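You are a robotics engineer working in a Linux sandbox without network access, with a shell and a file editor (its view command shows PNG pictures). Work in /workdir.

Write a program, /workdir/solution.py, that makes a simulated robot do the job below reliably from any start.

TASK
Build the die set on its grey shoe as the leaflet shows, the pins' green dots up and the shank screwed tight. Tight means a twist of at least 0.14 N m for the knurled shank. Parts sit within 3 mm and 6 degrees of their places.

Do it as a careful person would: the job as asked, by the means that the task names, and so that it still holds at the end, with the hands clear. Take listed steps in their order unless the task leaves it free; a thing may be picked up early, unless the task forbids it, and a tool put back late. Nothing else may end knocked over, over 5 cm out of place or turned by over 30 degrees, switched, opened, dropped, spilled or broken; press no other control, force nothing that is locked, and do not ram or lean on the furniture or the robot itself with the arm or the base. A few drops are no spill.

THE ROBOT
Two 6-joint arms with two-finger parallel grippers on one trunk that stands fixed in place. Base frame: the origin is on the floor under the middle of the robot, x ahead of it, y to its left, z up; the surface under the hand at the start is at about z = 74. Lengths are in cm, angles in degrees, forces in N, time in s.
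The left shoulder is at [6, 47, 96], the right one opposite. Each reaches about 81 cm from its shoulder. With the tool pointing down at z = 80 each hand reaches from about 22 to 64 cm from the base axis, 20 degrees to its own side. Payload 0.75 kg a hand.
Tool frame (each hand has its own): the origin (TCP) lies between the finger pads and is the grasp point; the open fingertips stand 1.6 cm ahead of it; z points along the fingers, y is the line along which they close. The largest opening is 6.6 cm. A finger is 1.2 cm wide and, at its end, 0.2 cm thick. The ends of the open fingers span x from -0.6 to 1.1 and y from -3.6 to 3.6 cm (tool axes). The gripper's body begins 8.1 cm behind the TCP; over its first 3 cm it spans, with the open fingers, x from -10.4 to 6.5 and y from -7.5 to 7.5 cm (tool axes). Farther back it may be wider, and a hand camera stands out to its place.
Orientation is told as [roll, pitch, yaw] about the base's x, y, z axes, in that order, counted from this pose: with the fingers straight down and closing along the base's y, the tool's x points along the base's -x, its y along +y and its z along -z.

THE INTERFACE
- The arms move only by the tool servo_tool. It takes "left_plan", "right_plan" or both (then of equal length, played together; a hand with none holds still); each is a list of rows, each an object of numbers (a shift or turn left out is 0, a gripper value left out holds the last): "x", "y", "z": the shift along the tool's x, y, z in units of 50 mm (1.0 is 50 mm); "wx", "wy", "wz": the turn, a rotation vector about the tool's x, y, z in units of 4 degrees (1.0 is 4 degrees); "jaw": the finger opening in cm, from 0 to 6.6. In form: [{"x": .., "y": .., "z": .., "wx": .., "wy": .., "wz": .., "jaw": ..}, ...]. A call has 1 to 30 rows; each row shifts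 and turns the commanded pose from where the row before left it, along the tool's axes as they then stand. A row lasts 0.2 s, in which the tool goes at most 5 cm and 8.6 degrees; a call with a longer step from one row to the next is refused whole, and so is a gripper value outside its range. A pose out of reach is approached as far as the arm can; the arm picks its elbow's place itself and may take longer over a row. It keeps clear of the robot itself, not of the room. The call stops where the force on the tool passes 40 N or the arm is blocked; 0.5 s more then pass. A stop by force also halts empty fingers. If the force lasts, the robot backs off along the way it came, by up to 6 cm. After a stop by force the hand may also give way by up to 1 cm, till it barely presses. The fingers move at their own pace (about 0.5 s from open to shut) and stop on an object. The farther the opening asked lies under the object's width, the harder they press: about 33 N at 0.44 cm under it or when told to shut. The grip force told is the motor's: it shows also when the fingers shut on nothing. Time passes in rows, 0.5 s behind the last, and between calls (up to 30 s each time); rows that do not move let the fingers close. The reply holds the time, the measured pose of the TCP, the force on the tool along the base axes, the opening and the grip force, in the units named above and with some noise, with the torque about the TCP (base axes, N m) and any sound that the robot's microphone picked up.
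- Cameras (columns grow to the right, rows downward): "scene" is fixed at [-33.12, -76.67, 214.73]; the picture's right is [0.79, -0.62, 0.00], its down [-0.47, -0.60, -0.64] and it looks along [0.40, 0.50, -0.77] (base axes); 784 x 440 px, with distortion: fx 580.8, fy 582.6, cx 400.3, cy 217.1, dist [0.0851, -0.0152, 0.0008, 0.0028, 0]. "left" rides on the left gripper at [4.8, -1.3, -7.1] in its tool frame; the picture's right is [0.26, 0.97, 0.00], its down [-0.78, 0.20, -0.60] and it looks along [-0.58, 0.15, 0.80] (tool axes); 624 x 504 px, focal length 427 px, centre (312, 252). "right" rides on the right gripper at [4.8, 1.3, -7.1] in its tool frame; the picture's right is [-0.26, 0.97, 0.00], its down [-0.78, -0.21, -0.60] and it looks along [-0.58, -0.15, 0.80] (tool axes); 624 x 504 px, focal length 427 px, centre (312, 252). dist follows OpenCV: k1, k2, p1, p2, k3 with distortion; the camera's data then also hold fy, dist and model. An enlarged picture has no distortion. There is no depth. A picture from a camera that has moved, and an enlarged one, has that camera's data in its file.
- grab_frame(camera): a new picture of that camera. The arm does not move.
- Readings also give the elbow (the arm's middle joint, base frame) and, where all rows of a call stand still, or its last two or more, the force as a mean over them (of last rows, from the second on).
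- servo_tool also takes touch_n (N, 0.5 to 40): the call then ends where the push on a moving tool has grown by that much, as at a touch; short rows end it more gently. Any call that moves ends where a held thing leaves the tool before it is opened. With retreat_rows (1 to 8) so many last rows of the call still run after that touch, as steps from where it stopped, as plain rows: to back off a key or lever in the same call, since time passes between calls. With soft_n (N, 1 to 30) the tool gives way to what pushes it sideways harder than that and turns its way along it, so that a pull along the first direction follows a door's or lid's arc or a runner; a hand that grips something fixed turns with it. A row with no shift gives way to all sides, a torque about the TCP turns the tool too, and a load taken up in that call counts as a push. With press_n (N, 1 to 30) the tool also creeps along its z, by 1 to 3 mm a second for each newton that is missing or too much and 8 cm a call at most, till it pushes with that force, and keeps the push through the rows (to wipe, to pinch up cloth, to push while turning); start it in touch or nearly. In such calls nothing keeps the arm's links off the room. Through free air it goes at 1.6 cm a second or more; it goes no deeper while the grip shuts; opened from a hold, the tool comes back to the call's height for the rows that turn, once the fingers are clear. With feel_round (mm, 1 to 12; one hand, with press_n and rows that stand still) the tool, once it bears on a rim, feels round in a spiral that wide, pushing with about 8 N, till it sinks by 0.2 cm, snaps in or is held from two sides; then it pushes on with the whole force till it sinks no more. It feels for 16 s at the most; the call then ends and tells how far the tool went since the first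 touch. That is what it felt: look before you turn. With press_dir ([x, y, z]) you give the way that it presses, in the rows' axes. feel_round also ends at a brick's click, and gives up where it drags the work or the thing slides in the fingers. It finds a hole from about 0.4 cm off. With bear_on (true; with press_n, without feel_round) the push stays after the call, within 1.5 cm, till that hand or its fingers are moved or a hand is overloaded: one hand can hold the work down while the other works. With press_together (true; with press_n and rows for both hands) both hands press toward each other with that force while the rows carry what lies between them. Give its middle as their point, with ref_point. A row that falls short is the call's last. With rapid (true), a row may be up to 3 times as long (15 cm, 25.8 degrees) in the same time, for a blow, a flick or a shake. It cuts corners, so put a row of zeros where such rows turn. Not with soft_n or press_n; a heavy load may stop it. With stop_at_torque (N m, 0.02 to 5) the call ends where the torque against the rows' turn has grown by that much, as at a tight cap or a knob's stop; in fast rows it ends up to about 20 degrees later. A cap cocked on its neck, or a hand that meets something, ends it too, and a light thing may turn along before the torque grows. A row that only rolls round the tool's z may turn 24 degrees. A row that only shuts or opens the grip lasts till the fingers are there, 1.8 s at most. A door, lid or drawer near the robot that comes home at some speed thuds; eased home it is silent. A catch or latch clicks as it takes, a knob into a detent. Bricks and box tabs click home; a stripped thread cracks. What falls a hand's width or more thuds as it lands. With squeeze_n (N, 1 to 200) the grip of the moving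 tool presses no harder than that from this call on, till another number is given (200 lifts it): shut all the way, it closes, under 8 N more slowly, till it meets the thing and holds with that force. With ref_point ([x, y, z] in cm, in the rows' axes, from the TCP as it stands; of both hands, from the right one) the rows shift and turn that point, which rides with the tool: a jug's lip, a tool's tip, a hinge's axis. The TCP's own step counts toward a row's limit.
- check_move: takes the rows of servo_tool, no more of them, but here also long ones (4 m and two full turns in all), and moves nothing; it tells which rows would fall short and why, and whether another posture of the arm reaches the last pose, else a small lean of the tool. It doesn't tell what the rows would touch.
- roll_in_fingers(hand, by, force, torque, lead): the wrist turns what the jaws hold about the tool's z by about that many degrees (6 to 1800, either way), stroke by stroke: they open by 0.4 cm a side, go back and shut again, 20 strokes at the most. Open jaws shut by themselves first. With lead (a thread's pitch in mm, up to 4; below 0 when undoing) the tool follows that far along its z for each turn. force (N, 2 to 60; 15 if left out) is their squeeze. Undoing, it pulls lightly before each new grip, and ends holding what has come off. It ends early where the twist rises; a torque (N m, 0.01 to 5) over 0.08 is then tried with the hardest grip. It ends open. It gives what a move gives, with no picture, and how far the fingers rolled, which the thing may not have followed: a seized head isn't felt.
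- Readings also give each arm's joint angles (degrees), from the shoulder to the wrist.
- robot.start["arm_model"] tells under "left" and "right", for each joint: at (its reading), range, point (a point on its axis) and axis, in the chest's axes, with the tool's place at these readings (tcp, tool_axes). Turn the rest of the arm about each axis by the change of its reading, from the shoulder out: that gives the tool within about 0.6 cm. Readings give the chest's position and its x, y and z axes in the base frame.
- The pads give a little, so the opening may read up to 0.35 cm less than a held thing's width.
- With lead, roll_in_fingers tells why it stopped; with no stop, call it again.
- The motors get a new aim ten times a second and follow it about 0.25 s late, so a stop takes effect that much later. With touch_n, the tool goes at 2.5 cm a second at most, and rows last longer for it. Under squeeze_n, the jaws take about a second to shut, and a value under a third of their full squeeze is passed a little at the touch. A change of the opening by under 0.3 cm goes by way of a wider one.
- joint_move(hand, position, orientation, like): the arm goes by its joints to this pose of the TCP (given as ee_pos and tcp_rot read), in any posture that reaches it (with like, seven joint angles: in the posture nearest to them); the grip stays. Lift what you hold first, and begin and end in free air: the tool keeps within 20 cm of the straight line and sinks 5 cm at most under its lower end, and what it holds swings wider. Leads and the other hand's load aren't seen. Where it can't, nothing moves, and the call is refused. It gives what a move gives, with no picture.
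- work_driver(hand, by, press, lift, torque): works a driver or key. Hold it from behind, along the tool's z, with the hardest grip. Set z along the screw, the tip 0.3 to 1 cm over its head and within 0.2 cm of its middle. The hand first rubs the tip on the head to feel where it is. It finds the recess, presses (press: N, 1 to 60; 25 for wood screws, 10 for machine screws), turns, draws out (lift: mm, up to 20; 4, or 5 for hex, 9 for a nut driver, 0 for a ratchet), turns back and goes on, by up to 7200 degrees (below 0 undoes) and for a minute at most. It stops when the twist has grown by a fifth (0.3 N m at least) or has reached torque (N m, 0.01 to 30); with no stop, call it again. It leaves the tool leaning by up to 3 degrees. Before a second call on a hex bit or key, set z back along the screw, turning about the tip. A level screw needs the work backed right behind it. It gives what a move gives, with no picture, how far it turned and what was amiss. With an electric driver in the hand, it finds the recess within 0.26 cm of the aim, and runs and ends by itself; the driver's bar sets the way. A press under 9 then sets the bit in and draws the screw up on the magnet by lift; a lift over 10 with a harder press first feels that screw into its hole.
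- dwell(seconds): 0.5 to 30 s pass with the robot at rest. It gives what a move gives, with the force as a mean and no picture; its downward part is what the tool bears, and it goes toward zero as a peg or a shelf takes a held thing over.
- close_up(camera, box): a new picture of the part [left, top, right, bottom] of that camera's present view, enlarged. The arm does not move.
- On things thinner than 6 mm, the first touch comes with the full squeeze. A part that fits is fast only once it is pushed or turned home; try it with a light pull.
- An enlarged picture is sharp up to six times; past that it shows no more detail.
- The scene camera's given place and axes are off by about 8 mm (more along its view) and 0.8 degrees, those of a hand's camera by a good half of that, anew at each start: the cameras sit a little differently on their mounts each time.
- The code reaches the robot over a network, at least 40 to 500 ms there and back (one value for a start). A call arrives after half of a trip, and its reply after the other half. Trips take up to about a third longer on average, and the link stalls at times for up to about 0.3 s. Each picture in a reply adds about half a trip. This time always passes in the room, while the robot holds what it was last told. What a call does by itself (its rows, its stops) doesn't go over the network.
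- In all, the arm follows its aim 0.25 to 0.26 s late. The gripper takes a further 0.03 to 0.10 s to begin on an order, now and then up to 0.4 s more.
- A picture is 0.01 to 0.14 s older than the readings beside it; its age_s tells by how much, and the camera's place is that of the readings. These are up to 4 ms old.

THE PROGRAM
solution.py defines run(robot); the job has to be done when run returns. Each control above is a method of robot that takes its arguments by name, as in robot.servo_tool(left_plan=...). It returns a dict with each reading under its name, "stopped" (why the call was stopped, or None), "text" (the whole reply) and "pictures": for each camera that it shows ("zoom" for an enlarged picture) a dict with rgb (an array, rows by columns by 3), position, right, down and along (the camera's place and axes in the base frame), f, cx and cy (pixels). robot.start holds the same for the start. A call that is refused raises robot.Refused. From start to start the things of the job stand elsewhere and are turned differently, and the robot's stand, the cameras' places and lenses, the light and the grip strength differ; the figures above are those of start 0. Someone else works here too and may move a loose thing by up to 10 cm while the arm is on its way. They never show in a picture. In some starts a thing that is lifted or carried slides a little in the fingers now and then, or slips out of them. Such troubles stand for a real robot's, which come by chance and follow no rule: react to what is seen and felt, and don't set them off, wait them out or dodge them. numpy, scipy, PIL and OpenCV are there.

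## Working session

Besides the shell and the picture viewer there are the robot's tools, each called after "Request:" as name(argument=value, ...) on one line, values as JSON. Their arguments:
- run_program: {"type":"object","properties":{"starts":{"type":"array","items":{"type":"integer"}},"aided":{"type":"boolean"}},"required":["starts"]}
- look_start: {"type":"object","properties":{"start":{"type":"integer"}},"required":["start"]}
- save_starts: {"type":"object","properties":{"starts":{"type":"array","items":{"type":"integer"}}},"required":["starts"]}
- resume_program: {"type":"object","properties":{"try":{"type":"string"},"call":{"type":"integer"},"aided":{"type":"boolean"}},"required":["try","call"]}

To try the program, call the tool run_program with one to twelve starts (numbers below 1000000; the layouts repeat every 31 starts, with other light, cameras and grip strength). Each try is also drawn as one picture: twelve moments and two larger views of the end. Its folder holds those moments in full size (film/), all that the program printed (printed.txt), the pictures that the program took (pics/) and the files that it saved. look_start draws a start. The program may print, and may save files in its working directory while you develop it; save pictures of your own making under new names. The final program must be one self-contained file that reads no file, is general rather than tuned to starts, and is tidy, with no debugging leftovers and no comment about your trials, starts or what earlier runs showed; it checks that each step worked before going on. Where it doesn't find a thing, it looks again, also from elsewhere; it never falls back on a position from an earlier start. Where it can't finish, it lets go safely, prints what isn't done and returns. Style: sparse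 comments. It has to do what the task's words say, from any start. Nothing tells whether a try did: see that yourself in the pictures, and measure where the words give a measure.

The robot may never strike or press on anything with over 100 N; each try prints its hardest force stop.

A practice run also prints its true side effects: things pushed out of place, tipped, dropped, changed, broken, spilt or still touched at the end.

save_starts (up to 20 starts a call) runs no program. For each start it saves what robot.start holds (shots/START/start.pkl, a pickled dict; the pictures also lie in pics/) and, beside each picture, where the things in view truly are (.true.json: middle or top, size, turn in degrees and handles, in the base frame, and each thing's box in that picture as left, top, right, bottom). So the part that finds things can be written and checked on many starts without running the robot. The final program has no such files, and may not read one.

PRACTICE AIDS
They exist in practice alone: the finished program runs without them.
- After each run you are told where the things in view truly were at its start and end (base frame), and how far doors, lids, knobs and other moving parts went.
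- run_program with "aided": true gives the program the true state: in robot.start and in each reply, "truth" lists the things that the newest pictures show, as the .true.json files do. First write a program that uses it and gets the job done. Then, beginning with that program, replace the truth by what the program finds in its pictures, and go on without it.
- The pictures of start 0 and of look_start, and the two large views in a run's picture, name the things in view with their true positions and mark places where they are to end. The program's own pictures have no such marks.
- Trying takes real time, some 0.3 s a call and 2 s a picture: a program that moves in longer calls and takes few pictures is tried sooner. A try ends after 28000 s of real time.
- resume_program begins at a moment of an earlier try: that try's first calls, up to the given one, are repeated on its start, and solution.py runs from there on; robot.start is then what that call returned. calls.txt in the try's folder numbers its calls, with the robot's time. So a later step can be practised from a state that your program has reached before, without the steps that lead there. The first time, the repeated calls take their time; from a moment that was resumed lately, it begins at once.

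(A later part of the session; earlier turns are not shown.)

```bash
cd /workdir; cat src/d_arm.py src/f_plan.py
```

```text
# ---------------------------------------------------------------- the arms

OPEN = 6.6
# How far each joint's aim leads it when it has just moved, and how far at the most before it moves.
LEAD = np.array([0.17, 0.85, 0.33, 0.15, 0.1, 0.17]) * DEG
STICK = np.array([0.4, 1.1, 0.6, 0.6, 0.5, 0.6]) * DEG
WHOLE_ARM, WRIST, SHOULDER = [1] * 6, [0, 0, 0, 1, 1, 1], [0, 1, 0, 0, 0, 0]
# How far each joint gives, in radians per N cm.
SOFTNESS = DEG / np.array([150, 240, 210, 20, 38, 12])
# Points of the hand that the robot keeps away from its own stand.
KNUCKLES = np.array([(x, y, -8.7) for x in (-1.0, 1.4) for y in (-4.3, 4.3)])
# What is unknown about an arm: joint zeros, give under weight, base shift, camera mount, the rest.
ZEROS, GIVE, BASE, MOUNT, REST = slice(0, 6), slice(6, 9), slice(9, 12), slice(12, 18), slice(18, 24)
ARM_SPREAD = np.r_[np.array([1, 0.8, 0.8, 2.5, 2.5, 2.5, 0.3, 0.3, 0.4]) * DEG, [0.6] * 3,
                   [0.4] * 3, [0.5 * DEG] * 3, [0.05] * 3, [0.15 * DEG] * 3]


class Arm:
    """One arm: its readings, its aim, and what has been learnt about where it truly is."""

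    def __init__(self, robot, side):
        self.robot, self.side = robot, side
        self.sign = 1 if side == "left" else -1
        model = robot.start["arm_model"][side]
        points = np.array(model["point"] + [model["tcp"]])
        self.shoulder = points[1] + robot.start["chest position"]
        self.links = norm(np.diff(points[[1, 3, 5, 7]], axis=0))
        self.take(robot.start)
        self.lead, self.wary = np.zeros(6), 0.0
        self.errors, self.slot = np.zeros(len(ARM_SPREAD)), None
        first = View(robot.start["pictures"][side], np.eye(4), self.jaw)
        self.nominal = pose([4.81, -1.26 * self.sign, -7.09], self.read[:3, :3].T @ first.told[:3, :3])
        self.bias = (first.told @ inv(self.nominal))[:3, 3] - self.read[:3, 3]
        self.tint, self.looked_from = first.tint, first.told
        self.held, self.grip = None, None

    def take(self, reply):
        roll, pitch, yaw = np.array(reply[self.side + "_tcp_rot"]) * DEG
        self.read = pose(reply[self.side + "_ee_pos"], rot_z(yaw) @ rot_y(pitch) @ rot([roll, 0, 0]) @ DOWN)
        self.jaw = reply[self.side + "_gripper_width"]
        self.force = np.array(reply[self.side + "_wrist_force"])
        self.reply = reply

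    def forward(self, q):
        """The tool's pose, and a point on each joint's axis with that axis."""
        axes, R = [], np.eye(3)
        for angle, turn in zip(q, (rot_z, rot_y, rot_y, rot_z, rot_y, rot_z)):
            R = R @ turn(angle)
            axes.append(R)
        elbow = self.shoulder + self.links[0] * axes[1][:, 2]
        wrist = elbow + self.links[1] * axes[2][:, 2]
        return (pose(wrist + self.links[2] * R[:, 2], R), np.array([self.shoulder] * 2 + [elbow] + [wrist] * 3),
                np.array([A[:, i] for A, i in zip(axes, (2, 1, 1, 2, 1, 2))]))

    def joints(self, T):
        upper, fore, hand = self.links
        w = T[:3, 3] - hand * T[:3, 2] - self.shoulder
        bend = np.arccos(np.clip((w @ w - upper ** 2 - fore ** 2) / (2 * upper * fore), -1, 1))
        swivel = np.arctan2(w[1], w[0])
        lift = np.arctan2(np.hypot(w[0], w[1]), w[2]) - np.arctan2(fore * np.sin(bend), upper + fore * np.cos(bend))
        M = (rot_z(swivel) @ rot_y(lift + bend)).T @ T[:3, :3]
        return np.array([swivel, lift, bend, np.arctan2(M[1, 2], M[0, 2]), np.arccos(np.clip(M[2, 2], -1, 1)),
                         np.arctan2(M[2, 1], -M[2, 0])])

    def jacobian(self, q, point):
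        _, points, axes = self.forward(q)
        return np.c_[np.cross(axes, point - points), axes].T

    def error_map(self, read):
        """The matrix that takes the arm's errors to the nudge from the read pose to the true one."""
        q = self.joints(read)
        J = self.jacobian(q, read[:3, 3])
        weight = np.sin([q[1], q[1] + q[2], q[1] + q[2] + q[4]])
        return np.c_[J, J[:, [1, 2, 4]] * weight, np.eye(6)[:, :3], np.zeros((6, 6)), np.eye(6)]

    def true(self, read):
        return nudged(shifted(read, self.bias), self.error_map(read) @ self.errors)

    def reading_for(self, T):
        read = T
        for _ in range(3):
            read = nudged(read, gap(self.true(read), T))
        return read

    @property
    def tool(self):
        return self.true(self.read)

    @property
    def mount(self):
        return nudged(self.nominal, self.errors[MOUNT])

    def heading_to(self, p):
        return np.arctan2(p[1] - self.shoulder[1], p[0] - self.shoulder[0])

    def spare(self, T):
        """About how many degrees the joints have to spare with the tool truly at T."""
        read = nudged(T, -self.error_map(T) @ self.errors)
        q = self.joints(read) / DEG
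        stand = (apply(read, KNUCKLES) @ [1, 0, 0.45]).min() - 59.0 - self.wary
        return min(81 - q[1], (q[2] - 17) / 2.5, 160 - q[2], 110 - abs(q[3]), q[4] - 2, 125 - q[4], 172 - abs(q[5]),
                   4 * stand)

    def within_reach(self, T):
        """The pose drawn toward the shoulder as far as a stretched arm needs."""
        wrist = apply(T, [0, 0, -self.links[2]]) - self.shoulder
        limit = np.sqrt(max((self.links[:2].sum() - 2.5) ** 2 - wrist[2] ** 2, 400))
        return shifted(T, unit(wrist * [1, 1, 0]) * min(0, limit - norm(wrist[:2])))

    def call(self, name, **arguments):
        self.take(getattr(self.robot, name)(**arguments))
        return self.reply

    def send(self, goals, step=4.0, turn=8.0, wait=0, jaw=None, touching=False, **options):
        """Moves from the read pose through the given ones. Gives why the move was stopped, or None."""
        rows, aim, before = [], self.read, self.joints(self.read)
        for goal in goals:
            d, bends = gap(aim, goal), [self.joints(T)[2] + 0.05 for T in (aim, goal)]
            n = int(max(norm(d[:3]) / step, norm(d[3:]) / DEG / turn, 32 * np.ptp(np.log(bends)) / step)) + 1
            for _ in range(n):
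                values = np.r_[d[:3] @ aim[:3, :3] / 5, d[3:] @ aim[:3, :3] / (4 * DEG)] / n
                rows.append(dict(zip(("x", "y", "z", "wx", "wy", "wz"), values.tolist())))
                aim = nudged(aim, d / n)
        rows += [{"x": 0.0} for _ in range(wait)]
        if jaw is not None:
            rows[0]["jaw"] = float(jaw)
        for i in range(0, len(rows), 30):
            stopped = self.call("servo_tool", **{self.side + "_plan": rows[i:i + 30]}, **options)["stopped"]
            if stopped:
                self.lead = np.zeros(6)
                return stopped
        went = wrap(self.joints(self.read) - before)
        self.lead = self.lead + wrap(self.joints(aim) - before) - went
        if not touching:
            self.lead = np.where(abs(went) > 0.25 * DEG, np.sign(went) * LEAD, np.clip(self.lead, -STICK, STICK))
        return None

    def go(self, *poses, **options):
        """A coarse move through true poses."""
        return self.send([self.reading_for(T) for T in poses], **options)

    def edge_to(self, T, point=PAD, using=WHOLE_ARM, push=0.0, stir=0.0, touching=False, step=1.0):
        """One small move toward the true pose T that allows for the joints' friction.

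        It leaves the tool's point pushing down with so many newtons, after stirring it round by so many cm.
        """
        tool, q = self.tool, self.joints(self.read)
        wanted = np.r_[apply(T, point) - apply(tool, point), gap(tool, T)[3:]]
        J = self.jacobian(q, apply(self.read, point))
        weight = np.array([1, 1, 0, 0.1, 0.1, 3] if using is WRIST else
                          [0, 0, 1, 0, 0, 0] if using is SHOULDER else [1, 1, 1, 10, 10, 10])
        A = J * weight[:, None] * using
        dq = np.linalg.solve(A.T @ A + 0.3 * np.eye(6), A.T @ (weight * wanted)) - push * J[2] * SOFTNESS
        moving = ramp(abs(dq), 0.04 * DEG, 0.16 * DEG)
        take_up = moving * np.sign(dq) * LEAD - self.lead
        if not touching:
            take_up[(moving > 0.5) & (abs(dq) < 0.45 * DEG) & (take_up * dq < 0)] = 0
        first, last = (nudged(self.read, self.jacobian(q, self.read[:3, 3]) @ d) for d in (take_up, take_up + dq))
        goals = [first] if abs(take_up[1]) > 0.5 * DEG and not push else []
        if stir:
            goals += [shifted(last, stir * r * np.array([np.cos(k), np.sin(k), 0]))
                      for k, r in enumerate((0.5, 1, 1, 1, 1, 1, 1, 0.8, 0.6, 0.4, 0.2))]
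        return self.send(goals + [last], step=step, turn=3.0, touching=touching)

    def swoop(self, point):
        """How the tool's point moves as the shoulder alone lowers it by a cm."""
        v = self.jacobian(self.joints(self.read), apply(self.read, point))[:3, 1]
        return v / -v[2]

    def settle(self, T, point=PAD, within=0.06, rise=0.15, tries=12):
        """Closes in on the true pose T till the tool's point is that near to it sideways and in height."""
        for attempt in range(tries):
            tool, ease = self.tool, 1 + 0.07 * attempt
            high = (apply(tool, point) - apply(T, point))[2]
            level = abs(high) < rise * ease
            goal = shifted(T, -self.swoop(point) * (high if level else np.clip(high, 0, rise / 2)))
            miss = norm((apply(goal, point) - apply(tool, point))[:2])
            square = norm(gap(tool, T)[3:]) < max(0.7, 5 * within) * DEG * ease
            if level and square and miss < within * ease:
                return True
            if self.edge_to(goal, point, WRIST if level and square and miss < 0.18 else WHOLE_ARM):
                break
        return False

    def roll(self, angle, step=20 * DEG, **options):
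        """Turns the tool about its own axis. Gives why it was stopped, or None."""
        return self.send([self.read @ pose(0, rot_z(angle * k / 3)) for k in (1, 2, 3)], turn=step / DEG, **options)

    def twist(self):
        """The torque with which the wrist turns the tool clockwise, friction included."""
        return -np.mean([self.call("dwell", seconds=0.5)[self.side + "_torque"] for _ in range(3)], axis=0) @ self.read[:3, 2]

    def picture(self):
        view = View(self.robot.grab_frame(camera=self.side)["pictures"][self.side], self.mount, self.jaw, self.tint)
        view.arm, self.tint = self, view.tint
        return view

    def place_camera(self, view):
        """Sets the view's pose by what is known now. Gives its nudge for each of the arm's errors."""
        read = shifted(view.told @ inv(self.nominal), -self.bias)
        tool, J = self.true(read), self.error_map(read)
        view.mount = self.mount
        view.T = tool @ view.mount
        J[:3] += np.cross(J[3:].T, view.eye - tool[:3, 3]).T
        J[:, MOUNT] = np.kron(np.eye(2), tool[:3, :3])
        return J


def fit_mount(arm, views):
    """The camera's nudge on its mount, with its covariance, from the fingers' outlines."""
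    t = np.linspace(0.1, 0.9, 12)[:, None]
    points = np.vstack([a + (b - a) * t for a, b in FINGER_LINES])
    along = np.repeat(unit(FINGER_LINES[:, 1] - FINGER_LINES[:, 0]), len(t), axis=0)
    prior, d = np.diag(ARM_SPREAD[MOUNT] ** -2.0), np.zeros(6)
    for reach in (60, 45, 30, 20, 12, 8, 5, 3, 3):
        H, g = prior.copy(), -prior @ d
        for view, side in itertools.product(views, (1, -1)):
            view.T = nudged(arm.nominal, d)
            X = (points + [0, view.jaw / 2, 0]) * [1, side, 1]
            uv, n, _ = view.normals(X, along * [1, side, 1] * side)
            k = np.arange(-reach, reach + 0.1, 0.25)
            line, width = uv[:, None] + n[:, None] * k[:, None], n[:, None] * (1 + reach / 20)
            inner, outer = (sample(view.rgb, line + s * width)[..., 1] for s in (-1, 1))
            step = (outer - inner) / (outer + inner + 30 if reach > 6 else 150)
            miss, z = k[step.argmax(1)], view.depth(X)
            good = (step.max(1) > 0.1) & (abs(miss) < reach) & (uv > 4).all(1) & (uv < view.size - 5).all(1)
            G = np.c_[n, -(n * (uv - view.centre)).sum(1) / view.f] @ view.T[:3, :3].T * (view.f / z)[:, None]
            J = -np.c_[G, np.cross(X - view.eye, G)]
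            w = good / (1 + (4 * miss / reach) ** 2) / max(1.0, reach / 5) ** 2
            H, g = H + J.T @ (J * w[:, None]), g + J.T @ (w * miss)
        d = d + np.linalg.solve(H, g)
    return d, np.linalg.inv(H)


# ---------------------------------------------------------------- planning

# Where a part can be held, the proper way first: how high on it the fingertips end, its width there,
# and where they end when they come from its foot.
GRIPS = {"button": [(1.15, 3.0, 1.7)], "post": [(1.8, 1.8, 2.8)], "spring": [(0.9, 3.4, 1.3)], "bush": [(0.9, 3.0, 0.9)],
         "pin": [(2.9, 2.2, 4.3), (5.0, 2.2, 6.0), (1.0, 2.2, 2.0)], "plate": [(0.3, 5.0, 1.0), (1.45, 2.6, 2.2)],
         "punch": [(3.8, 1.8, 4.6)], "shank": [(1.2, 3.6, 2.2), (3.1, 1.95, 4.4)]}
ALL_TURNS = np.arange(0, 360, 10) * DEG
WIDE, NARROW = 1.6, 0.8
Hold = collections.namedtuple("Hold", "grip width makeshift")
Carry = collections.namedtuple("Carry", "cost arm hold goal")


def hold_for(kind, lean=0.0, rank=0, yaw=0.0):
    """The hold of a tool that leans so much against the part, about the closing line."""
    (top, width, foot), R = GRIPS[kind][rank], hand_axes(yaw, lean)
    half = 0.3 * abs(np.cos(lean)) + 0.48 * abs(np.sin(lean))
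    if kind == "bush" and np.cos(lean) < 0.4:
        width = 2 * SHAPES[kind].radius
    return Hold(inv(pose((top + half if np.cos(lean) > -0.1 else foot - half) * UP - R @ PAD, R)), width, rank > 0)


def holds_for(kind):
    shape = SHAPES[kind]
    holds = [hold_for(kind, lean * DEG, rank, yaw * DEG) for rank in range(len(GRIPS[kind]))
             for lean in range(-180, 180, 4) for yaw in (range(0, 180, 15) if shape.box and rank else (0,))]
    for side in (1, -1) if shape.height < OPEN - WIDE and not shape.box else ():
        by_the_ends = pose(PAD, rot([side * np.pi / 2, 0, 0])) @ pose(-shape.height / 2 * UP)
        holds.append(Hold(by_the_ends, shape.height, True))
    return holds


def hand_balls(arm, jaw):
    """The hand as balls (x, y, z, r) in its own axes, with the margin that each is to keep."""
    balls = [(x, side * (jaw / 2 + y), TIP_Z - d, 0.05 + 0.1 * d)
             for d in (0, 0.8, 1.6, 2.5, 3.5, 4.5, 6, 7.5) for side in (1, -1)
             for x in np.linspace(-0.25 - 0.362 * d, 0.72 + 0.225 * d, 3) for y in (0.1 * d, 0.22 + 0.44 * d)]
    balls += [(x, y, -8.3, 1.0) for x in (-3, -1, 1, 2.5) for y in np.linspace(-7.5, 7.5, 11)]
    return np.array(balls + [(5.4, -1.4 * arm.sign, -8, 2.4), (-8.3, 0, -11.5, 4.5), (0, 0, -20, 6)])


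def room_for(world, X, ignore):
    """How far each point is from the bench and all that stands on it."""
    gaps = [b.distance(X) for b in world.bodies if b is not ignore]
    return np.min(gaps + [X[:, 2] - TABLE, world.leaflet.distance(X) - 0.5], axis=0)


def hand_room(world, tool, balls, ignore=None):
    return room_for(world, apply(tool, balls[:, :3]), ignore) - balls[:, 3]


def drawn_back(tool, height):
    """The tool's pose drawn back along the fingers till it stands so much higher."""
    return shifted(tool, tool[:3, 2] * height / min(tool[2, 2], -0.6))


def route(world, arm, goal):
    """Read poses by which the hand and its load go up, across and down to the read pose goal."""
    way = gap(arm.read, goal)
    if norm(way[:2]) < 2.5 and norm(way[3:]) < 10 * DEG:
        return [goal]
    balls, first, last = hand_balls(arm, arm.jaw if arm.held else OPEN), arm.joints(arm.read), arm.joints(goal)
    if arm.held:
        balls = np.vstack([balls, np.pad(apply(arm.grip, arm.held.shape.hull), ((0, 0), (0, 1)))])
    stops = np.linspace(0, 1, 2 + int(max(norm(way[:2]) / 3.8, abs(last - first).max() / (15 * DEG))))
    path = [pose(arm.read[:3, 3] + k * way[:3], arm.forward(first + k * (last - first))[0][:3, :3]) for k in stops]
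    hulls, level = [b.hull for b in world.bodies if b is not arm.held], TABLE
    for T in path:
        X = apply(arm.true(T), balls[:, :3])
        ground = np.full(len(X), TABLE + (0.0 if arm.held and not world.missing() else 7.7))
        for hull in hulls:
            near = norm(X[:, None, :2] - hull[:, :2]).min(1) < balls[:, 3] + 4.0
            ground[near] = np.maximum(ground[near], hull[:, 2].max())
        level = max(level, T[2, 3] + (ground + 3.0 + balls[:, 3] - X[:, 2]).max())
    path = [arm.within_reach(shifted(T, max(0, level - T[2, 3]) * UP)) for T in path]
    for T, _ in itertools.product(path[1:-1], range(10)):
        T[0, 3] -= (world.leaflet.distance(apply(arm.true(T), balls[:, :3])) - balls[:, 3]).min() < 2
    return path + [goal]


def opening_at(world, arm, body, tool, width):
    """How far the fingers can open round the part with the tool there."""
    roomy = hand_room(world, tool, hand_balls(arm, width + WIDE), body).min() > 0
    return min(OPEN, width + (WIDE if roomy else NARROW))


def stance(world, arm, body, T, hold, slack=0.0):
    """The cost and the turn about the part's axis with which the arm best holds the part at T."""
    wide, narrow = (hand_balls(arm, hold.width + more) for more in (WIDE, NARROW))
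    best, least = (np.inf, None), abs(lean_of(T) + lean_of(hold.grip) - np.pi)
    for angle in (0, np.pi) if body.shape.box else ALL_TURNS:
        turn = pose(0, rot_z(angle))
        tool = T @ turn @ inv(hold.grip)
        askew = abs(wrap(np.arctan2(-tool[0, 1], tool[1, 1]) - arm.heading_to(T[:3, 3]))) / DEG
        cost = 0.12 * askew + 0.4 * max(0, askew - 115) + 25 * (abs(tool[2, 1]) + np.pi - lean_of(tool) - least)
        if cost > best[0] or abs(tool[2, 1]) > 0.45 or tool[2, 2] > -0.58 + 0.1 * slack:
            continue
        spare = arm.spare(tool) + 2 * slack
        if spare > 0.5:
            spare = min(spare, arm.spare(shifted(tool, 5 * UP)) + 2 * slack)
            room = hand_room(world, tool, wide, body)
            cost += 3 * max(0, 5 - spare) + 25 * max(0, (np.minimum(wide[:, 3], 0.6) - room).max())
            if spare > 0.5 and cost < best[0] and hand_room(world, tool, narrow, body).min() > -0.3 * slack:
                best = (cost, turn)
    return best


def free_spots(world, body, giver, taker):
    """Upright poses on the bare bench, the handiest for the two arms first."""
    shape, spots = body.shape, []
    for x, y, yaw in itertools.product(range(27, 57, 2), range(-28, 46, 2), range(0, 180, 30) if shape.box else (0,)):
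        T = pose([x, y, TABLE], rot_z(yaw * DEG))
        X = apply(T, shape.hull * [1, 1, 0] + UP)
        room = min(o.distance(X).min() for o in world.loose if o is not body)
        if room > 1.8 and X[:, 0].min() > 24 and world.leaflet.distance(X).min() > 5:
            stretch = [max(0, norm(T[:2, 3] - arm.shoulder[:2]) - 55) for arm in (giver, taker)]
            cramped = max(0, (4.5 if lean_of(body.T) < 0.6 else 7.5) - room)
            spots.append((stretch[0] + 1.5 * stretch[1] + 2 * cramped + 0.05 * norm(T[:2, 3] - body.xy), T))
    return [T for _, T in sorted(spots, key=lambda spot: spot[0])]


class Planner:
    """Finds the way in which a part is best taken up and carried on toward its seat."""

    def __init__(self, world, body, slack=0.0):
        self.world, self.body, self.slack, self.known = world, body, slack, {}
        self.holds = holds_for(body.kind)

    def holding(self, arm, T, index):
        key = arm.side, T.tobytes(), index
            self.known[key] = stance(self.world, arm, self.body, T, self.holds[index], self.slack)[0]

    def carry(self, source, goal, rough=False):
        """The cheapest way for one hand to take the part from one pose to another."""
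        grips, makeshift = np.array([h.grip for h in self.holds]), np.array([h.makeshift for h in self.holds])
        tilts = np.array([abs(lean_of(T) - np.arccos(-grips[:, 2, 2])) / DEG for T in (source, goal)])
        efforts = (0.3 if rough else 1) * (tilts + 0.02 * tilts ** 2).mean(0) + 5 * (grips[:, 0, 2] > 0.42) + 30 * makeshift
        best = Carry(np.inf, None, None, goal)
        usable = np.flatnonzero((tilts.max(0) < 53) & (rough | ~makeshift))
        for index, arm in itertools.product(usable[np.argsort(efforts[usable])], self.world.arms):
            cost = efforts[index]
            for T in (source, goal):
                if cost < best.cost:
                    cost += self.holding(arm, T, index)
            if cost < best.cost:
                best = Carry(cost, arm, self.holds[index], goal)
        return best

    def by_way_of(self, stages, enough):
        """The best first carry over the given pairs of a pose on the bench and the pose after it."""
        found = []
        for stop, after in stages:
            first = self.carry(self.body.T, stop, rough=True)
            if first.cost < np.inf:
                found.append(first._replace(cost=first.cost + self.carry(stop, after).cost))
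            if sum(carry.cost < np.inf for carry in found) == enough:
                break
        return min(found + [Carry(np.inf, None, None, None)], key=lambda carry: carry.cost)

    def next_carry(self, goal):
        """To the goal itself, or to where it stands handier, or to where it lies handier; else None."""
        world, body, shape = self.world, self.body, self.body.shape
        best, detour = self.carry(body.T, goal), 45 if body.kind in ("post", "punch") else 22
        giver = self.carry(body.T, body.T, rough=True).arm if best.cost > detour + 8 else None
        if giver:
            spots = free_spots(world, body, giver, world.arms[0])[:60:2]
            relay = self.by_way_of([(spot, goal) for spot in spots], 5)
            if relay.cost + detour < best.cost:
                best = relay
        if giver and best.cost == np.inf:
            spots = free_spots(world, body, giver, giver)[:18:3]
            best = self.by_way_of([(spot, spot) for spot in spots], 3)
            if best.cost == np.inf and not shape.box:
                best = self.by_way_of([(shape.resting(spot[:2, 3], TABLE, shape.lying * DEG, yaw), spot)
                                       for spot in spots for yaw in ALL_TURNS[::3]], 8)
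        return best if best.cost < np.inf else None


def view_pose(world, arm, target, distance, slant, turn=0.0):
    """A clear pose from which the camera sees the target above the fingers, or None."""
    ray, balls = arm.nominal[:3, :3] @ unit([0, -0.2, 1]), hand_balls(arm, OPEN)
    for farther, lean in itertools.product((0, 3, 6), np.arange(slant - 25, 46, 4)):
        R = hand_axes(arm.heading_to(target) + turn * DEG, lean * DEG)
        T = pose(target - R @ ((distance + farther) * ray + arm.nominal[:3, 3]), R)
        if arm.spare(T) > 2 and hand_room(world, T, balls, arm.held).min() > 2.5:
            return T
    return None
```

```bash
cd /workdir; cat src/e_map.py
```

```text
# ---------------------------------------------------------------- the map of the bench

COUNTS = {"shoe": 1, "holder": 1, "plate": 1, "spring": 2, "bush": 2, "shank": 1, "punch": 1, "pin": 2,
          "post": 1, "button": 1}
AREA = np.array([[15.0, -44.0], [80.0, 62.0]])
SLIDE = np.array([0.1, 0.02, 0.1, 0.5 * DEG, 2 * DEG, 0.5 * DEG])
SPIGOT = {"button": 0.9, "post": 1.1}
# The score of a plain match, for the parts whose outlines are faint.
PLAIN = {"pin": 0.5, "punch": 0.7, "shank": 0.65, "button": 0.7}


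def spread_of(level=0.0, height=0.0, lean=0.0, yaw=0.0):
    return np.array([level, level, height, lean * DEG, lean * DEG, yaw * DEG])


def quality(body):
    return body.score / PLAIN.get(body.kind, 0.75)


def top_view(view, colour, z, cell):
    """The picture's colour map laid on the height z, and where on it the camera sees."""
    x, y = (np.arange(a, b, cell) for a, b in AREA.T)
    X = np.stack(np.broadcast_arrays(x[:, None], y, z), -1).astype(float)
    uv = view.project(X)
    seen = (uv > 3).all(2) & (uv < view.size - 4).all(2) & (view.depth(X) < 75)
    seen[seen] = view.shows(X[seen], 0.15)
    return X, sample(view.colour(colour), uv) * seen, seen.astype(np.float32)


def smear(image, kernel):
    return cv2.filter2D(image, -1, kernel.astype(np.float32) / kernel.sum(), borderType=cv2.BORDER_CONSTANT)


def sightings(view, kind):
    """Rough upright poses at which the picture has the part's colour with bare bench round it."""
    shape = SHAPES[kind]
    r0, r1, z = shape.patch
    cell = 0.5 if shape.box else 0.25
    X, colour, seen = top_view(view, shape.colour, TABLE + z, cell)
    bench = sample(view.colour("bench"), view.project(X)) * seen
    k = cell * np.arange(-int((shape.radius + 2.5) / cell), int((shape.radius + 2.5) / cell) + 1)
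    x, y = np.broadcast_arrays(k[:, None], k)
    yaws, scores = np.arange(0, 180, 12) * DEG if shape.box else [0.0], []
    for yaw in yaws:
        if shape.box:
            out = shape.distance(np.dstack([x, y, 0 * x + z / 2]) @ rot_z(yaw))
            own, rim = out < 0, (out > 0.8) & (out < 2.3)
            around = rim
        else:
            r = np.hypot(x, y)
            own, rim = (r >= r0 - 0.05) & (r <= r1 + 0.05), (r > shape.radius + 0.2) & (r < shape.radius + 1.0)
            around = (r > shape.radius + 0.5) & (r < shape.radius + 2.5)
        own_seen, rim_seen = smear(seen, own), smear(seen, rim) + 1e-3
        score = smear(colour, own) / np.maximum(own_seen, 0.7) - smear(colour, rim) / rim_seen
        scores.append(score * (smear(bench, around) > 0.25) * (own_seen > 0.6))
    best, score = np.argmax(scores, axis=0), np.max(scores, axis=0)
    found = []
    while len(found) < COUNTS[kind] + 2 and score.max() > 0.2:
        at = np.unravel_index(score.argmax(), score.shape)
        found.append(pose([*X[at][:2], TABLE], rot_z(yaws[best[at]])))
        score[norm(X - X[at]) < (5 if shape.box else 2.5)] = 0
    return found + [T @ pose(0, rot_z(np.pi)) for T in found if kind == "shoe"]


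def strangers(view, kind, known, leaflet):
    """Pixels round which the picture has the part's colour and edges that no known body explains."""
    uv = np.dstack(np.meshgrid(*(np.arange(1.5, n, 4) for n in view.size)))
    X = view.on_level(uv.reshape(-1, 2), TABLE + 1)
    free = view.shows(X, 0.3) & (X[:, :2] > AREA[0] + 3).all(1) & (X[:, :2] < AREA[1]).all(1)
    free &= (leaflet.distance(X) > 0.5) & (view.depth(X) < 60)
    view, free = view.without(known), free.reshape(uv.shape[:2]).astype(np.float32)
    edges, colour = (cv2.GaussianBlur(cv2.resize(m, free.shape[::-1], interpolation=cv2.INTER_AREA) * free, (0, 0), 4)
                     for m in (ramp(np.hypot(*view.grain(1.0)), 0.25, 0.6), view.colour(SHAPES[kind].flank) * view.heed))
    score, found = edges * np.sqrt(colour), []
    while len(found) < 3 and score.max() > 0.015:
        found.append(uv[np.unravel_index(score.argmax(), score.shape)])
        score[norm(uv - found[-1]) < 50] = 0
    return found


def fit_alone(view, body, known, stiffness, pivot):
    """Draws one body's outline onto the picture's edges, with the camera taken as known."""
    total = np.zeros(6)
    for spread in np.geomspace((0.8 if body.shape.box else 0.25) * view.f / max(15.0, view.depth(body.middle)), 1.5, 8):
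        outline = view.outline(body, known)
        if len(outline[0]) < 10:
            return
        X, G, miss, body.fit = view.pulls(body, outline, spread)
        J = np.c_[G, np.cross(X - pivot, G)]
        d = np.linalg.solve(J.T @ J + stiffness, J.T @ miss - stiffness @ total)
        body.T, total = nudged(pose(pivot), d) @ shifted(body.T, -pivot), total + d


def bores_shown(view, body, known):
    """How well the picture shows a block's bores (0 to 1), with a little slack in the camera's pose."""
    body = Body(body.kind, body.T)
    fit_alone(view, body, known, np.diag(spread_of(1.0, 1.0, 4, 4) ** -2.0), body.middle)
    X, along = view.outline(body, known)
    inner = (abs(X[:, :2]) < np.array(body.shape.box[:2]) - 0.3).all(1)
    return view.pulls(body, (X[inner], along[inner]), 3)[3] * body.fit if inner.sum() > 5 else 0.0


def groove(view, T):
    """How plainly a pin at T shows the dark groove near its foot."""
    eye = apply(inv(T), view.eye)
    z, a = np.meshgrid(np.arange(1.1, 2.5, 0.03), np.arctan2(eye[1], eye[0]) + np.linspace(-0.8, 0.8, 21))
    light = sample(view.tones[False], view.project(apply(T, np.dstack([1.1 * np.cos(a), 1.1 * np.sin(a), z])))).mean(2)
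    return np.clip(np.minimum(light[:, :-10], light[:, 10:]) - light[:, 5:-5], -0.02, 0.3).mean(0).max()


def propped(body):
    """How plainly the body leans otherwise than it could on a flat surface, from 0 to 1."""
    lean = lean_of(body.T) / DEG
    return ramp(min(lean, abs(lean - body.shape.lying), 180 - lean), 5, 15)


def can_rest(body, known):
    """How credible it is, from 0 to 1, that the body rests there: borne, balanced and not inside anything."""
    X = body.hull
    room = np.min([o.distance(X) for o in known] + [X[:, 2] - TABLE], axis=0)
    inside = np.any([o.shape.holds(apply(inv(o.T), X), -0.6) for o in known] + [X[:, 2] < TABLE - 0.7], axis=0)
    feet, a = X[room < max(0.6, room.min() + 0.3), :2] - body.xy, np.arange(12) * 30 * DEG
    overhang = -(feet @ [np.cos(a), np.sin(a)]).max(0).min()
    return ramp(room.min(), 1.5, 0.7) * ramp(inside.mean(), 0.2, 0.03) * (1 - propped(body) * ramp(overhang, 0.1, 0.8))


def identify(view, kind, uv, known, seats=()):
    """The part, standing, leaning or lying on whatever is there, that best explains the picture round a pixel."""
    shape, levels, rest = SHAPES[kind], [TABLE], view.without(known)
    for other in known:
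        top = apply(other.T, [0, 0, other.shape.patch[2]])[2]
        under = view.on_level(uv, top + min(shape.radius, shape.height / 2)) * [1, 1, 0] + (top - 0.7) * UP
        if other.distance(under) < 0.7 * shape.span and min(abs(top - z) for z in levels) > 0.9:
            levels.append(top)
    leans = (0, 15) if shape.box else (shape.lying, 25, 65, 115) if len(levels) > 1 else (shape.lying,)
    attitudes = list(itertools.product(leans, range(0, 360, 30))) + ([] if shape.box else [(0, 0), (180, 0)])

    def merit(body):
        return (body.score - 0.1 - 0.06 * propped(body)) * np.sqrt(len(view.outline(body, known)[0]))

    def fitted(T, judge=rest):
        body = Body(kind, T)
        fit_alone(view, body, known, np.diag(spread_of(1.0, *((1.0, 15) if shape.box else (0.3, 6)), 15) ** -2.0), body.middle)
        scores = judge.search(body, 0, known)[0], judge.search(body, 0, known, detail=16, by_hue=False)[0]
        body.score = np.mean(scores) * can_rest(body, known) * ramp(view.shows(body.hull).mean(), 0.3, 0.8)
        return body

    tried = []
    for level, (lean, yaw) in itertools.product(levels, attitudes):
        body = Body(kind, shape.resting(np.zeros(2), level, lean * DEG, yaw * DEG))
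        body.T = shifted(body.T, view.on_level(uv, body.middle[2]) - body.middle)
        reach = max(2.0, 0.8 * shape.span) * view.f / max(8.0, view.depth(body.middle))
        body.score, slid, turn = rest.search(body, reach, (), np.arange(-12, 13, 6) * DEG, min(10, 26 / shape.span))
        body.T = shifted(body.turned(turn), view.on_level(uv + slid, body.middle[2]) - body.middle)
        tried.append(body)
    best = [fitted(b.T) for b in sorted(sorted(tried, key=lambda b: b.score)[-30:], key=merit)[-10:]]
    best += [fitted(b.reversed()) for b in sorted(best, key=merit)[-3:] if not shape.box]
    best += [fitted(T, view) for T in seats if norm(view.project(Body(kind, T).middle) - uv) < 60]
    body = max(best, key=merit)
    if kind == "spring" and body.T[2, 2] < 0:
        body.T = body.reversed()
    if kind == "pin" and abs(body.T[2, 2]) < 0.8 and groove(view, body.reversed()) > groove(view, body.T):
        body = fitted(body.reversed())
    return body


class Leaflet:
    """The standing leaflet as an obstacle: a wedge that rises away from its front edge."""

    HALF, SLOPE, HEIGHT = 21.0, 64 * DEG, 26.5

    def __init__(self):
        self.T = None

    def find(self, views):
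        paper, bench = 0, 0
        for view in views:
            X, green, seen = top_view(view, "bench", TABLE, 0.5)
            paper, bench = paper + seen - green, bench + green
        vote = ((paper - 2 * bench) / (paper + 2 * bench + 0.3)).astype(np.float32)
        k = 0.5 * np.arange(-52, 53)
        grid = np.dstack(np.broadcast_arrays(k[:, None], k, 0))
        best = 0.25
        for yaw in np.arange(-24, 25, 2) * DEG:
            x, y, _ = (grid @ rot_z(yaw)).transpose(2, 0, 1)
            sheet = (x > 0) & (x < 2.5) & (abs(y) < self.HALF)
            before = (abs(x) < 2.5) & (abs(y) < self.HALF + 3) & ~sheet
            beside = before & (x > 0)
            score = 0.45 * (smear(vote, sheet) - smear(vote, before)) - 0.1 * smear(vote, beside)
            score *= X[..., 0] > 48
            if score.max() > best:
                best = score.max()
                self.T = pose(X[np.unravel_index(score.argmax(), score.shape)], rot_z(yaw))

    def distance(self, X):
        if self.T is None:
            return np.full(len(X), 99.0)
        x, y, z = apply(inv(self.T), X).T
        return np.max([z * np.cos(self.SLOPE) - x * np.sin(self.SLOPE), abs(y) - self.HALF - 2, z - self.HEIGHT], axis=0)


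class Map:
    """One Kalman filter over the parts' poses and the arms' errors."""

    def __init__(self, arms):
        self.arms, self.loose, self.built, self.leaflet = arms, [], [], Leaflet()
        self.lost = {}
        self.P = np.zeros((0, 0))
        for arm in arms:
            self.enter(arm, ARM_SPREAD)

    def enter(self, item, spread):
        """Gives the item its slot, with nothing known beyond the spread."""
        if item.slot is None:
            item.slot = np.arange(len(spread)) + len(self.P)
            self.P = np.pad(self.P, (0, len(spread)))
        self.P[item.slot], self.P[:, item.slot] = 0, 0
        self.loosen(item, spread)

    def loosen(self, item, spread):
        self.P[item.slot, item.slot] += spread ** 2

    def add(self, body, spread):
        self.loose.append(body)
        self.enter(body, spread)

    def lay(self, body):
        """Maps a part anew where it has come to rest, flat on the bench if it is nearly so."""
        shape, lean = body.shape, lean_of(body.T) / DEG
        rest = min((0, shape.lying, 180), key=lambda angle: abs(angle - lean))
        flat = abs(rest - lean) < (3 if shape.box else 8) and body.hull[:, 2].min() < TABLE + 0.6
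        if flat:
            yaw = np.arctan2(body.T[1, 2], body.T[0, 2]) if rest == shape.lying else yaw_of(body.T)
            body.T = shape.resting(body.xy, TABLE, rest * DEG, yaw)
        if body in self.loose:
            self.forget(body)
        body.checked = True
        self.add(body, spread_of(0.7, *((0.01, 0.1) if flat else (0.5, 4)), 4))

    def lose(self, body):
        if body in self.loose:
            self.forget(body)
        self.lost[body.kind] = body.xy

    def forget(self, body):
        keep = np.setdiff1d(np.arange(len(self.P)), body.slot)
        self.P = self.P[np.ix_(keep, keep)]
        self.loose.remove(body)
        for item in self.loose:
            item.slot = np.searchsorted(keep, item.slot)
        body.slot = None

    def build_in(self, body, seat):
        self.forget(body)
        body.seat, body.T = seat, self.shoe.T @ seat
        self.built.append(body)

    @property
    def shoe(self):
        return next((b for b in self.loose if b.kind == "shoe"), None)

    @property
    def bodies(self):
        return self.loose + (self.built if self.shoe else [])

    def host(self, body):
        return body if body.seat is None else self.shoe

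    def of(self, kind):
        return [b for b in self.loose if b.kind == kind]

    def missing(self):
        kinds = [b.kind for b in self.loose + self.built]
        return [kind for kind, n in COUNTS.items() if kinds.count(kind) < n]

    def set_mount(self, arm, views):
        at = arm.slot[MOUNT]
        arm.errors[MOUNT], self.P[np.ix_(at, at)] = fit_mount(arm, views)

    def shift(self, view, d):
        """Changes the state by d. Gives the camera's nudge for each of its arm's errors."""
        for arm in self.arms:
            arm.errors = arm.errors + d[arm.slot]
        arm, camera = view.arm, view.arm.place_camera(view)
        for body in self.bodies:
            if body is arm.held:
                arm.grip = nudged(pose(PAD), d[body.slot]) @ shifted(arm.grip, -PAD)
                body.T = view.tool @ arm.grip
            else:
                body.T = nudged(body.T, d[body.slot]) if body.seat is None else self.shoe.T @ body.seat
        return camera

    def rows(self, view, camera, body, X, G):
        """How measures along G at the body's points X change with the state."""
        J, arm = np.zeros((len(X), len(self.P))), view.arm
        by_arm = -np.c_[G, np.cross(X - view.eye, G)] @ camera
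        if body is arm.held:
            J[:, arm.slot[MOUNT]] = by_arm[:, MOUNT]
            J[:, body.slot] = np.c_[G, np.cross(X - apply(view.tool, PAD), G)] @ camera[:, MOUNT]
        else:
            host = self.host(body)
            J[:, arm.slot] = by_arm
            J[:, host.slot] = np.c_[G, np.cross(X - host.T[:3, 3], G)]
        return J

    def match(self, view):
        """Finds the known bodies one by one, each narrowing the search for the next.

        Gives the shift that it made to the state, the bodies found and those plainly not there.
        """
        total, P = np.zeros(len(self.P)), self.P.copy()
        camera = self.shift(view, total)
        found, absent, order = [], [], list(COUNTS)
        for body in sorted(self.bodies, key=lambda b: order.index(b.kind)):
            if not 2 < view.depth(body.middle) < 70 or abs(view.project(body.middle) - view.centre).max() > 700:
                continue
            X = apply(body.T, view.outline(body, self.bodies)[0])
            if len(X) < (40 if body.shape.box else 20):
                continue
            centre = X.mean(0)
            z, uv = view.depth(centre), view.project(centre)
            G = np.c_[np.eye(2), (view.centre - uv) / view.f] @ view.T[:3, :3].T * view.f / z
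            J = self.rows(view, camera, body, np.array([centre] * 2), G)
            spin = np.zeros(len(P))
            spin[view.arm.slot], spin[self.host(body).slot[5]] = -camera[5], 1
            steps = int(min(5, 1.3 * np.sqrt(spin @ P @ spin) / DEG)) if body.shape.box else 0
            S = J @ P @ J.T
            reach = min(110, 3 * np.sqrt(np.linalg.eigvalsh(S).max()) + 0.12 * view.f / z + 2)
            score, slid, turn = view.search(body, reach, self.bodies, 2 * DEG * np.arange(-steps, steps + 1))
            body.score = score
            if quality(body) < 0.4:
                patch = apply(body.T, body.finish()[1])
                if z < 45 and view.visible(body, patch, self.bodies).mean() > (0.9 if lean_of(body.T) < 0.6 else 0.35):
                    absent.append(body)
                continue
            turned = body.T[:3, 3] + rot_z(turn) @ (centre - body.T[:3, 3])
            miss, noise = slid + view.project(turned) - uv, [0.1 * view.f / z + 1.5] * 2
            if steps:
                J, miss, noise = np.vstack([J, spin]), np.r_[miss, turn], noise + [1.5 * DEG]
            K = P @ J.T @ np.linalg.inv(J @ P @ J.T + np.diag(noise) ** 2)
            total, P = total + K @ miss, P - K @ J @ P
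            camera = self.shift(view, K @ miss)
            found.append(body)
        return total, found, absent

    def refine(self, view, total, found):
        """Draws the outlines of the bodies found onto the picture's edges. Gives those that fit."""
        camera, after = self.shift(view, 0 * total), self.P
        for i, spread in enumerate((4, 3, 2.5, 2, 1.6, 1.4, 1.4)):
            if i in (0, 3):
                outlines = {body: view.outline(body, self.bodies) for body in found}
            H, g, kept = np.zeros_like(self.P), np.zeros(len(self.P)), []
            for body in (b for b in found if len(outlines[b][0]) >= 10):
                X, G, miss, body.fit = view.pulls(body, outlines[body], spread)
                if i < 4 or body.fit > 0.3:
                    J = self.rows(view, camera, body, X, G)
                    H, g = H + J.T @ J, g + J.T @ (miss + J @ total)
                    kept.append(body)
            after = np.linalg.solve(np.eye(len(H)) + self.P @ H, self.P)
            camera, total, found = self.shift(view, after @ g - total), after @ g, kept
        self.P = (after + after.T) / 2
        return found

    def follow_slide(self, view):
        """Looks for the held part wherever it may have slid or swung to between the pads. Gives how far that is."""
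        arm, body = view.arm, view.arm.held
        arm.place_camera(view)
        pivot, axes = apply(view.tool, PAD), np.kron(np.eye(2), view.tool[:3, :3])
        across = view.project(pivot + axes[:3, 0]) - view.project(pivot)
        before, others = view.tool @ arm.grip, [b for b in self.bodies if b is not body and b.distance(pivot) < 4]

        def merit(trial):
            plausible = ramp(trial.distance(pivot), 0.7, 0.3) * (1 - 0.5 * norm(gap(before, trial.T)[3:]))
            return plausible * (trial.score - 0.05) * np.sqrt(len(view.outline(trial, others)[0]))

        def guess(slide, swung):
            trial = Body(body.kind, view.tool @ pose(PAD + slide * UP, rot_y(swung)) @ shifted(arm.grip, -PAD))
            trial.score, slid, _ = view.search(trial, (0.25 + 0.2 * abs(slide)) * norm(across), others, detail=9)
            trial.T = shifted(trial.T, axes[:3, 0] * (slid @ across) / (across @ across))
            return trial

        def fitted(trial):
            fit_alone(view, trial, others, axes @ np.diag((SLIDE * [3, 1, 3, 1, 3, 1]) ** -2.0) @ axes.T, pivot)
            trial.score = view.search(trial, 0, others, detail=18)[0] * trial.fit
            return trial

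        best = fitted(Body(body.kind, before))
        if quality(best) < 0.8 and all(b.distance(best.hull).min() > 0 for b in others):
            slides = np.r_[-2.4:-1:0.4, -0.9:1:0.3, 1.2:min(4.5, body.shape.span + 1):0.4]
            ways = itertools.product(slides, np.array([-35, -20, -9, 0, 9, 20, 35]) * DEG)
            other = max(map(fitted, sorted(itertools.starmap(guess, ways), key=merit)[-8:]), key=merit)
            dbg(' slide?', round(merit(best), 2), round(merit(other), 2))
            best = other if merit(other) > 1.2 * merit(best) else best
        slid = gap(pose(pivot), best.T @ inv(before) @ pose(pivot))
        if quality(best) < 0.35 or norm(slid[:3]) < 0.25 and norm(slid[3:]) < 5 * DEG:
            return np.zeros(6)
        dbg(' SLID', body.kind, slid * [1, 1, 1, 57, 57, 57], round(quality(best), 2))
        arm.grip = inv(view.tool) @ best.T
        self.enter(body, 2 * SLIDE)
        return slid

    def holder_seats(self, kind):
        return [holder.T @ pose([x, 0, 4.0 - SPIGOT[kind]]) for holder in self.of("holder") for x in (-6, 6) if kind in SPIGOT]

    def candidates(self, view, kind, anywhere):
        """Upright parts of that kind that the picture may show whole, each with its score."""
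        for T in self.holder_seats(kind) + (sightings(view, kind) if anywhere or kind not in SPIGOT else []):
            body, on_bench = Body(kind, T), T[2, 3] < TABLE + 1
            if not view.shows(body.middle[None])[0]:
                continue
            for reach, turns in ((1.6, (-8, -4, 0, 4, 8)), (0.4, (-2, 0, 2))) if on_bench else ((0.6, (0,)),):
                top = apply(body.T, [0, 0, body.shape.patch[2]])
                body.score, slid, turn = view.search(body, reach * view.f / view.depth(top), self.bodies,
                                                     np.array(turns if body.shape.box else (0,)) * DEG)
                body.T = nudged(body.T, np.r_[view.on_level(view.project(top) + slid, top[2]) - top, 0, 0, turn])
            if body.shape.box:
                body.score *= 0.5 + 0.5 * ramp(bores_shown(view, body, self.bodies), 0.15, 0.5)
            if on_bench and kind in SPIGOT:
                body.score -= 0.15
            if view.visible(body, apply(body.T, body.shape.patch_points()), self.bodies).mean() > 0.8:
                yield body

    def discover(self, view, enough):
        """Adds the missing parts that the picture shows well enough, and gives them."""
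        count = len(self.loose)
        for boxes in (True, False) if enough < 1 else ():
            kinds = [kind for kind in self.missing() if bool(SHAPES[kind].box) == boxes]
            tried = [body for kind in kinds for body in self.candidates(view, kind, enough < 0.7)]
            for body in sorted(tried, key=lambda b: -b.score * b.shape.radius ** 0.5):
                top = apply(body.T, [0, 0, body.shape.height])
                middle = top if body.T[2, 3] > TABLE + 1 else np.r_[body.xy, TABLE + 1]
                free = all(o.distance(middle) > 0.8 for o in self.bodies) and self.leaflet.distance(top[None]) > -1
                if quality(body) > enough and free and body.kind in self.missing():
                    self.add(body, spread_of(1.0, 0.01, 0.1, 3 if boxes else 0))
        return self.loose[count:]

    def update(self, view, enough=0.75):
        """Takes in a picture. Gives the bodies that it shows."""
        arm = view.arm
        moved = gap(arm.looked_from, view.told)
        keep, at = np.exp(-0.05 - norm(moved[:3]) / 12 - norm(moved[3:])), arm.slot[REST]
        arm.looked_from = view.told
        arm.errors[REST] *= keep
        self.P[at] *= keep
        self.P[:, at] *= keep
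        self.P[at, at] += (1 - keep ** 2) * ARM_SPREAD[REST] ** 2
        for body in self.loose:
            self.loosen(body, SLIDE if body is arm.held else spread_of(0.015, yaw=0.05 if body.shape.box else 0))
        total, found, absent = self.match(view)
        new = self.discover(view, enough)
        if new:
            self.shift(view, -np.pad(total, (0, len(self.P) - len(total))))
            total, found, absent = self.match(view)
        view.absent, found = absent, self.refine(view, total, found)
        for body in list(self.loose):
            body.misses = 0 if body in found else body.misses + (body in absent and body is not arm.held)
            if body.misses > 1:
                self.lose(body)
            elif body in new and not (body in found and body.fit > 0.65 * enough):
                self.forget(body)
        return [b for b in found if b in self.bodies]
```

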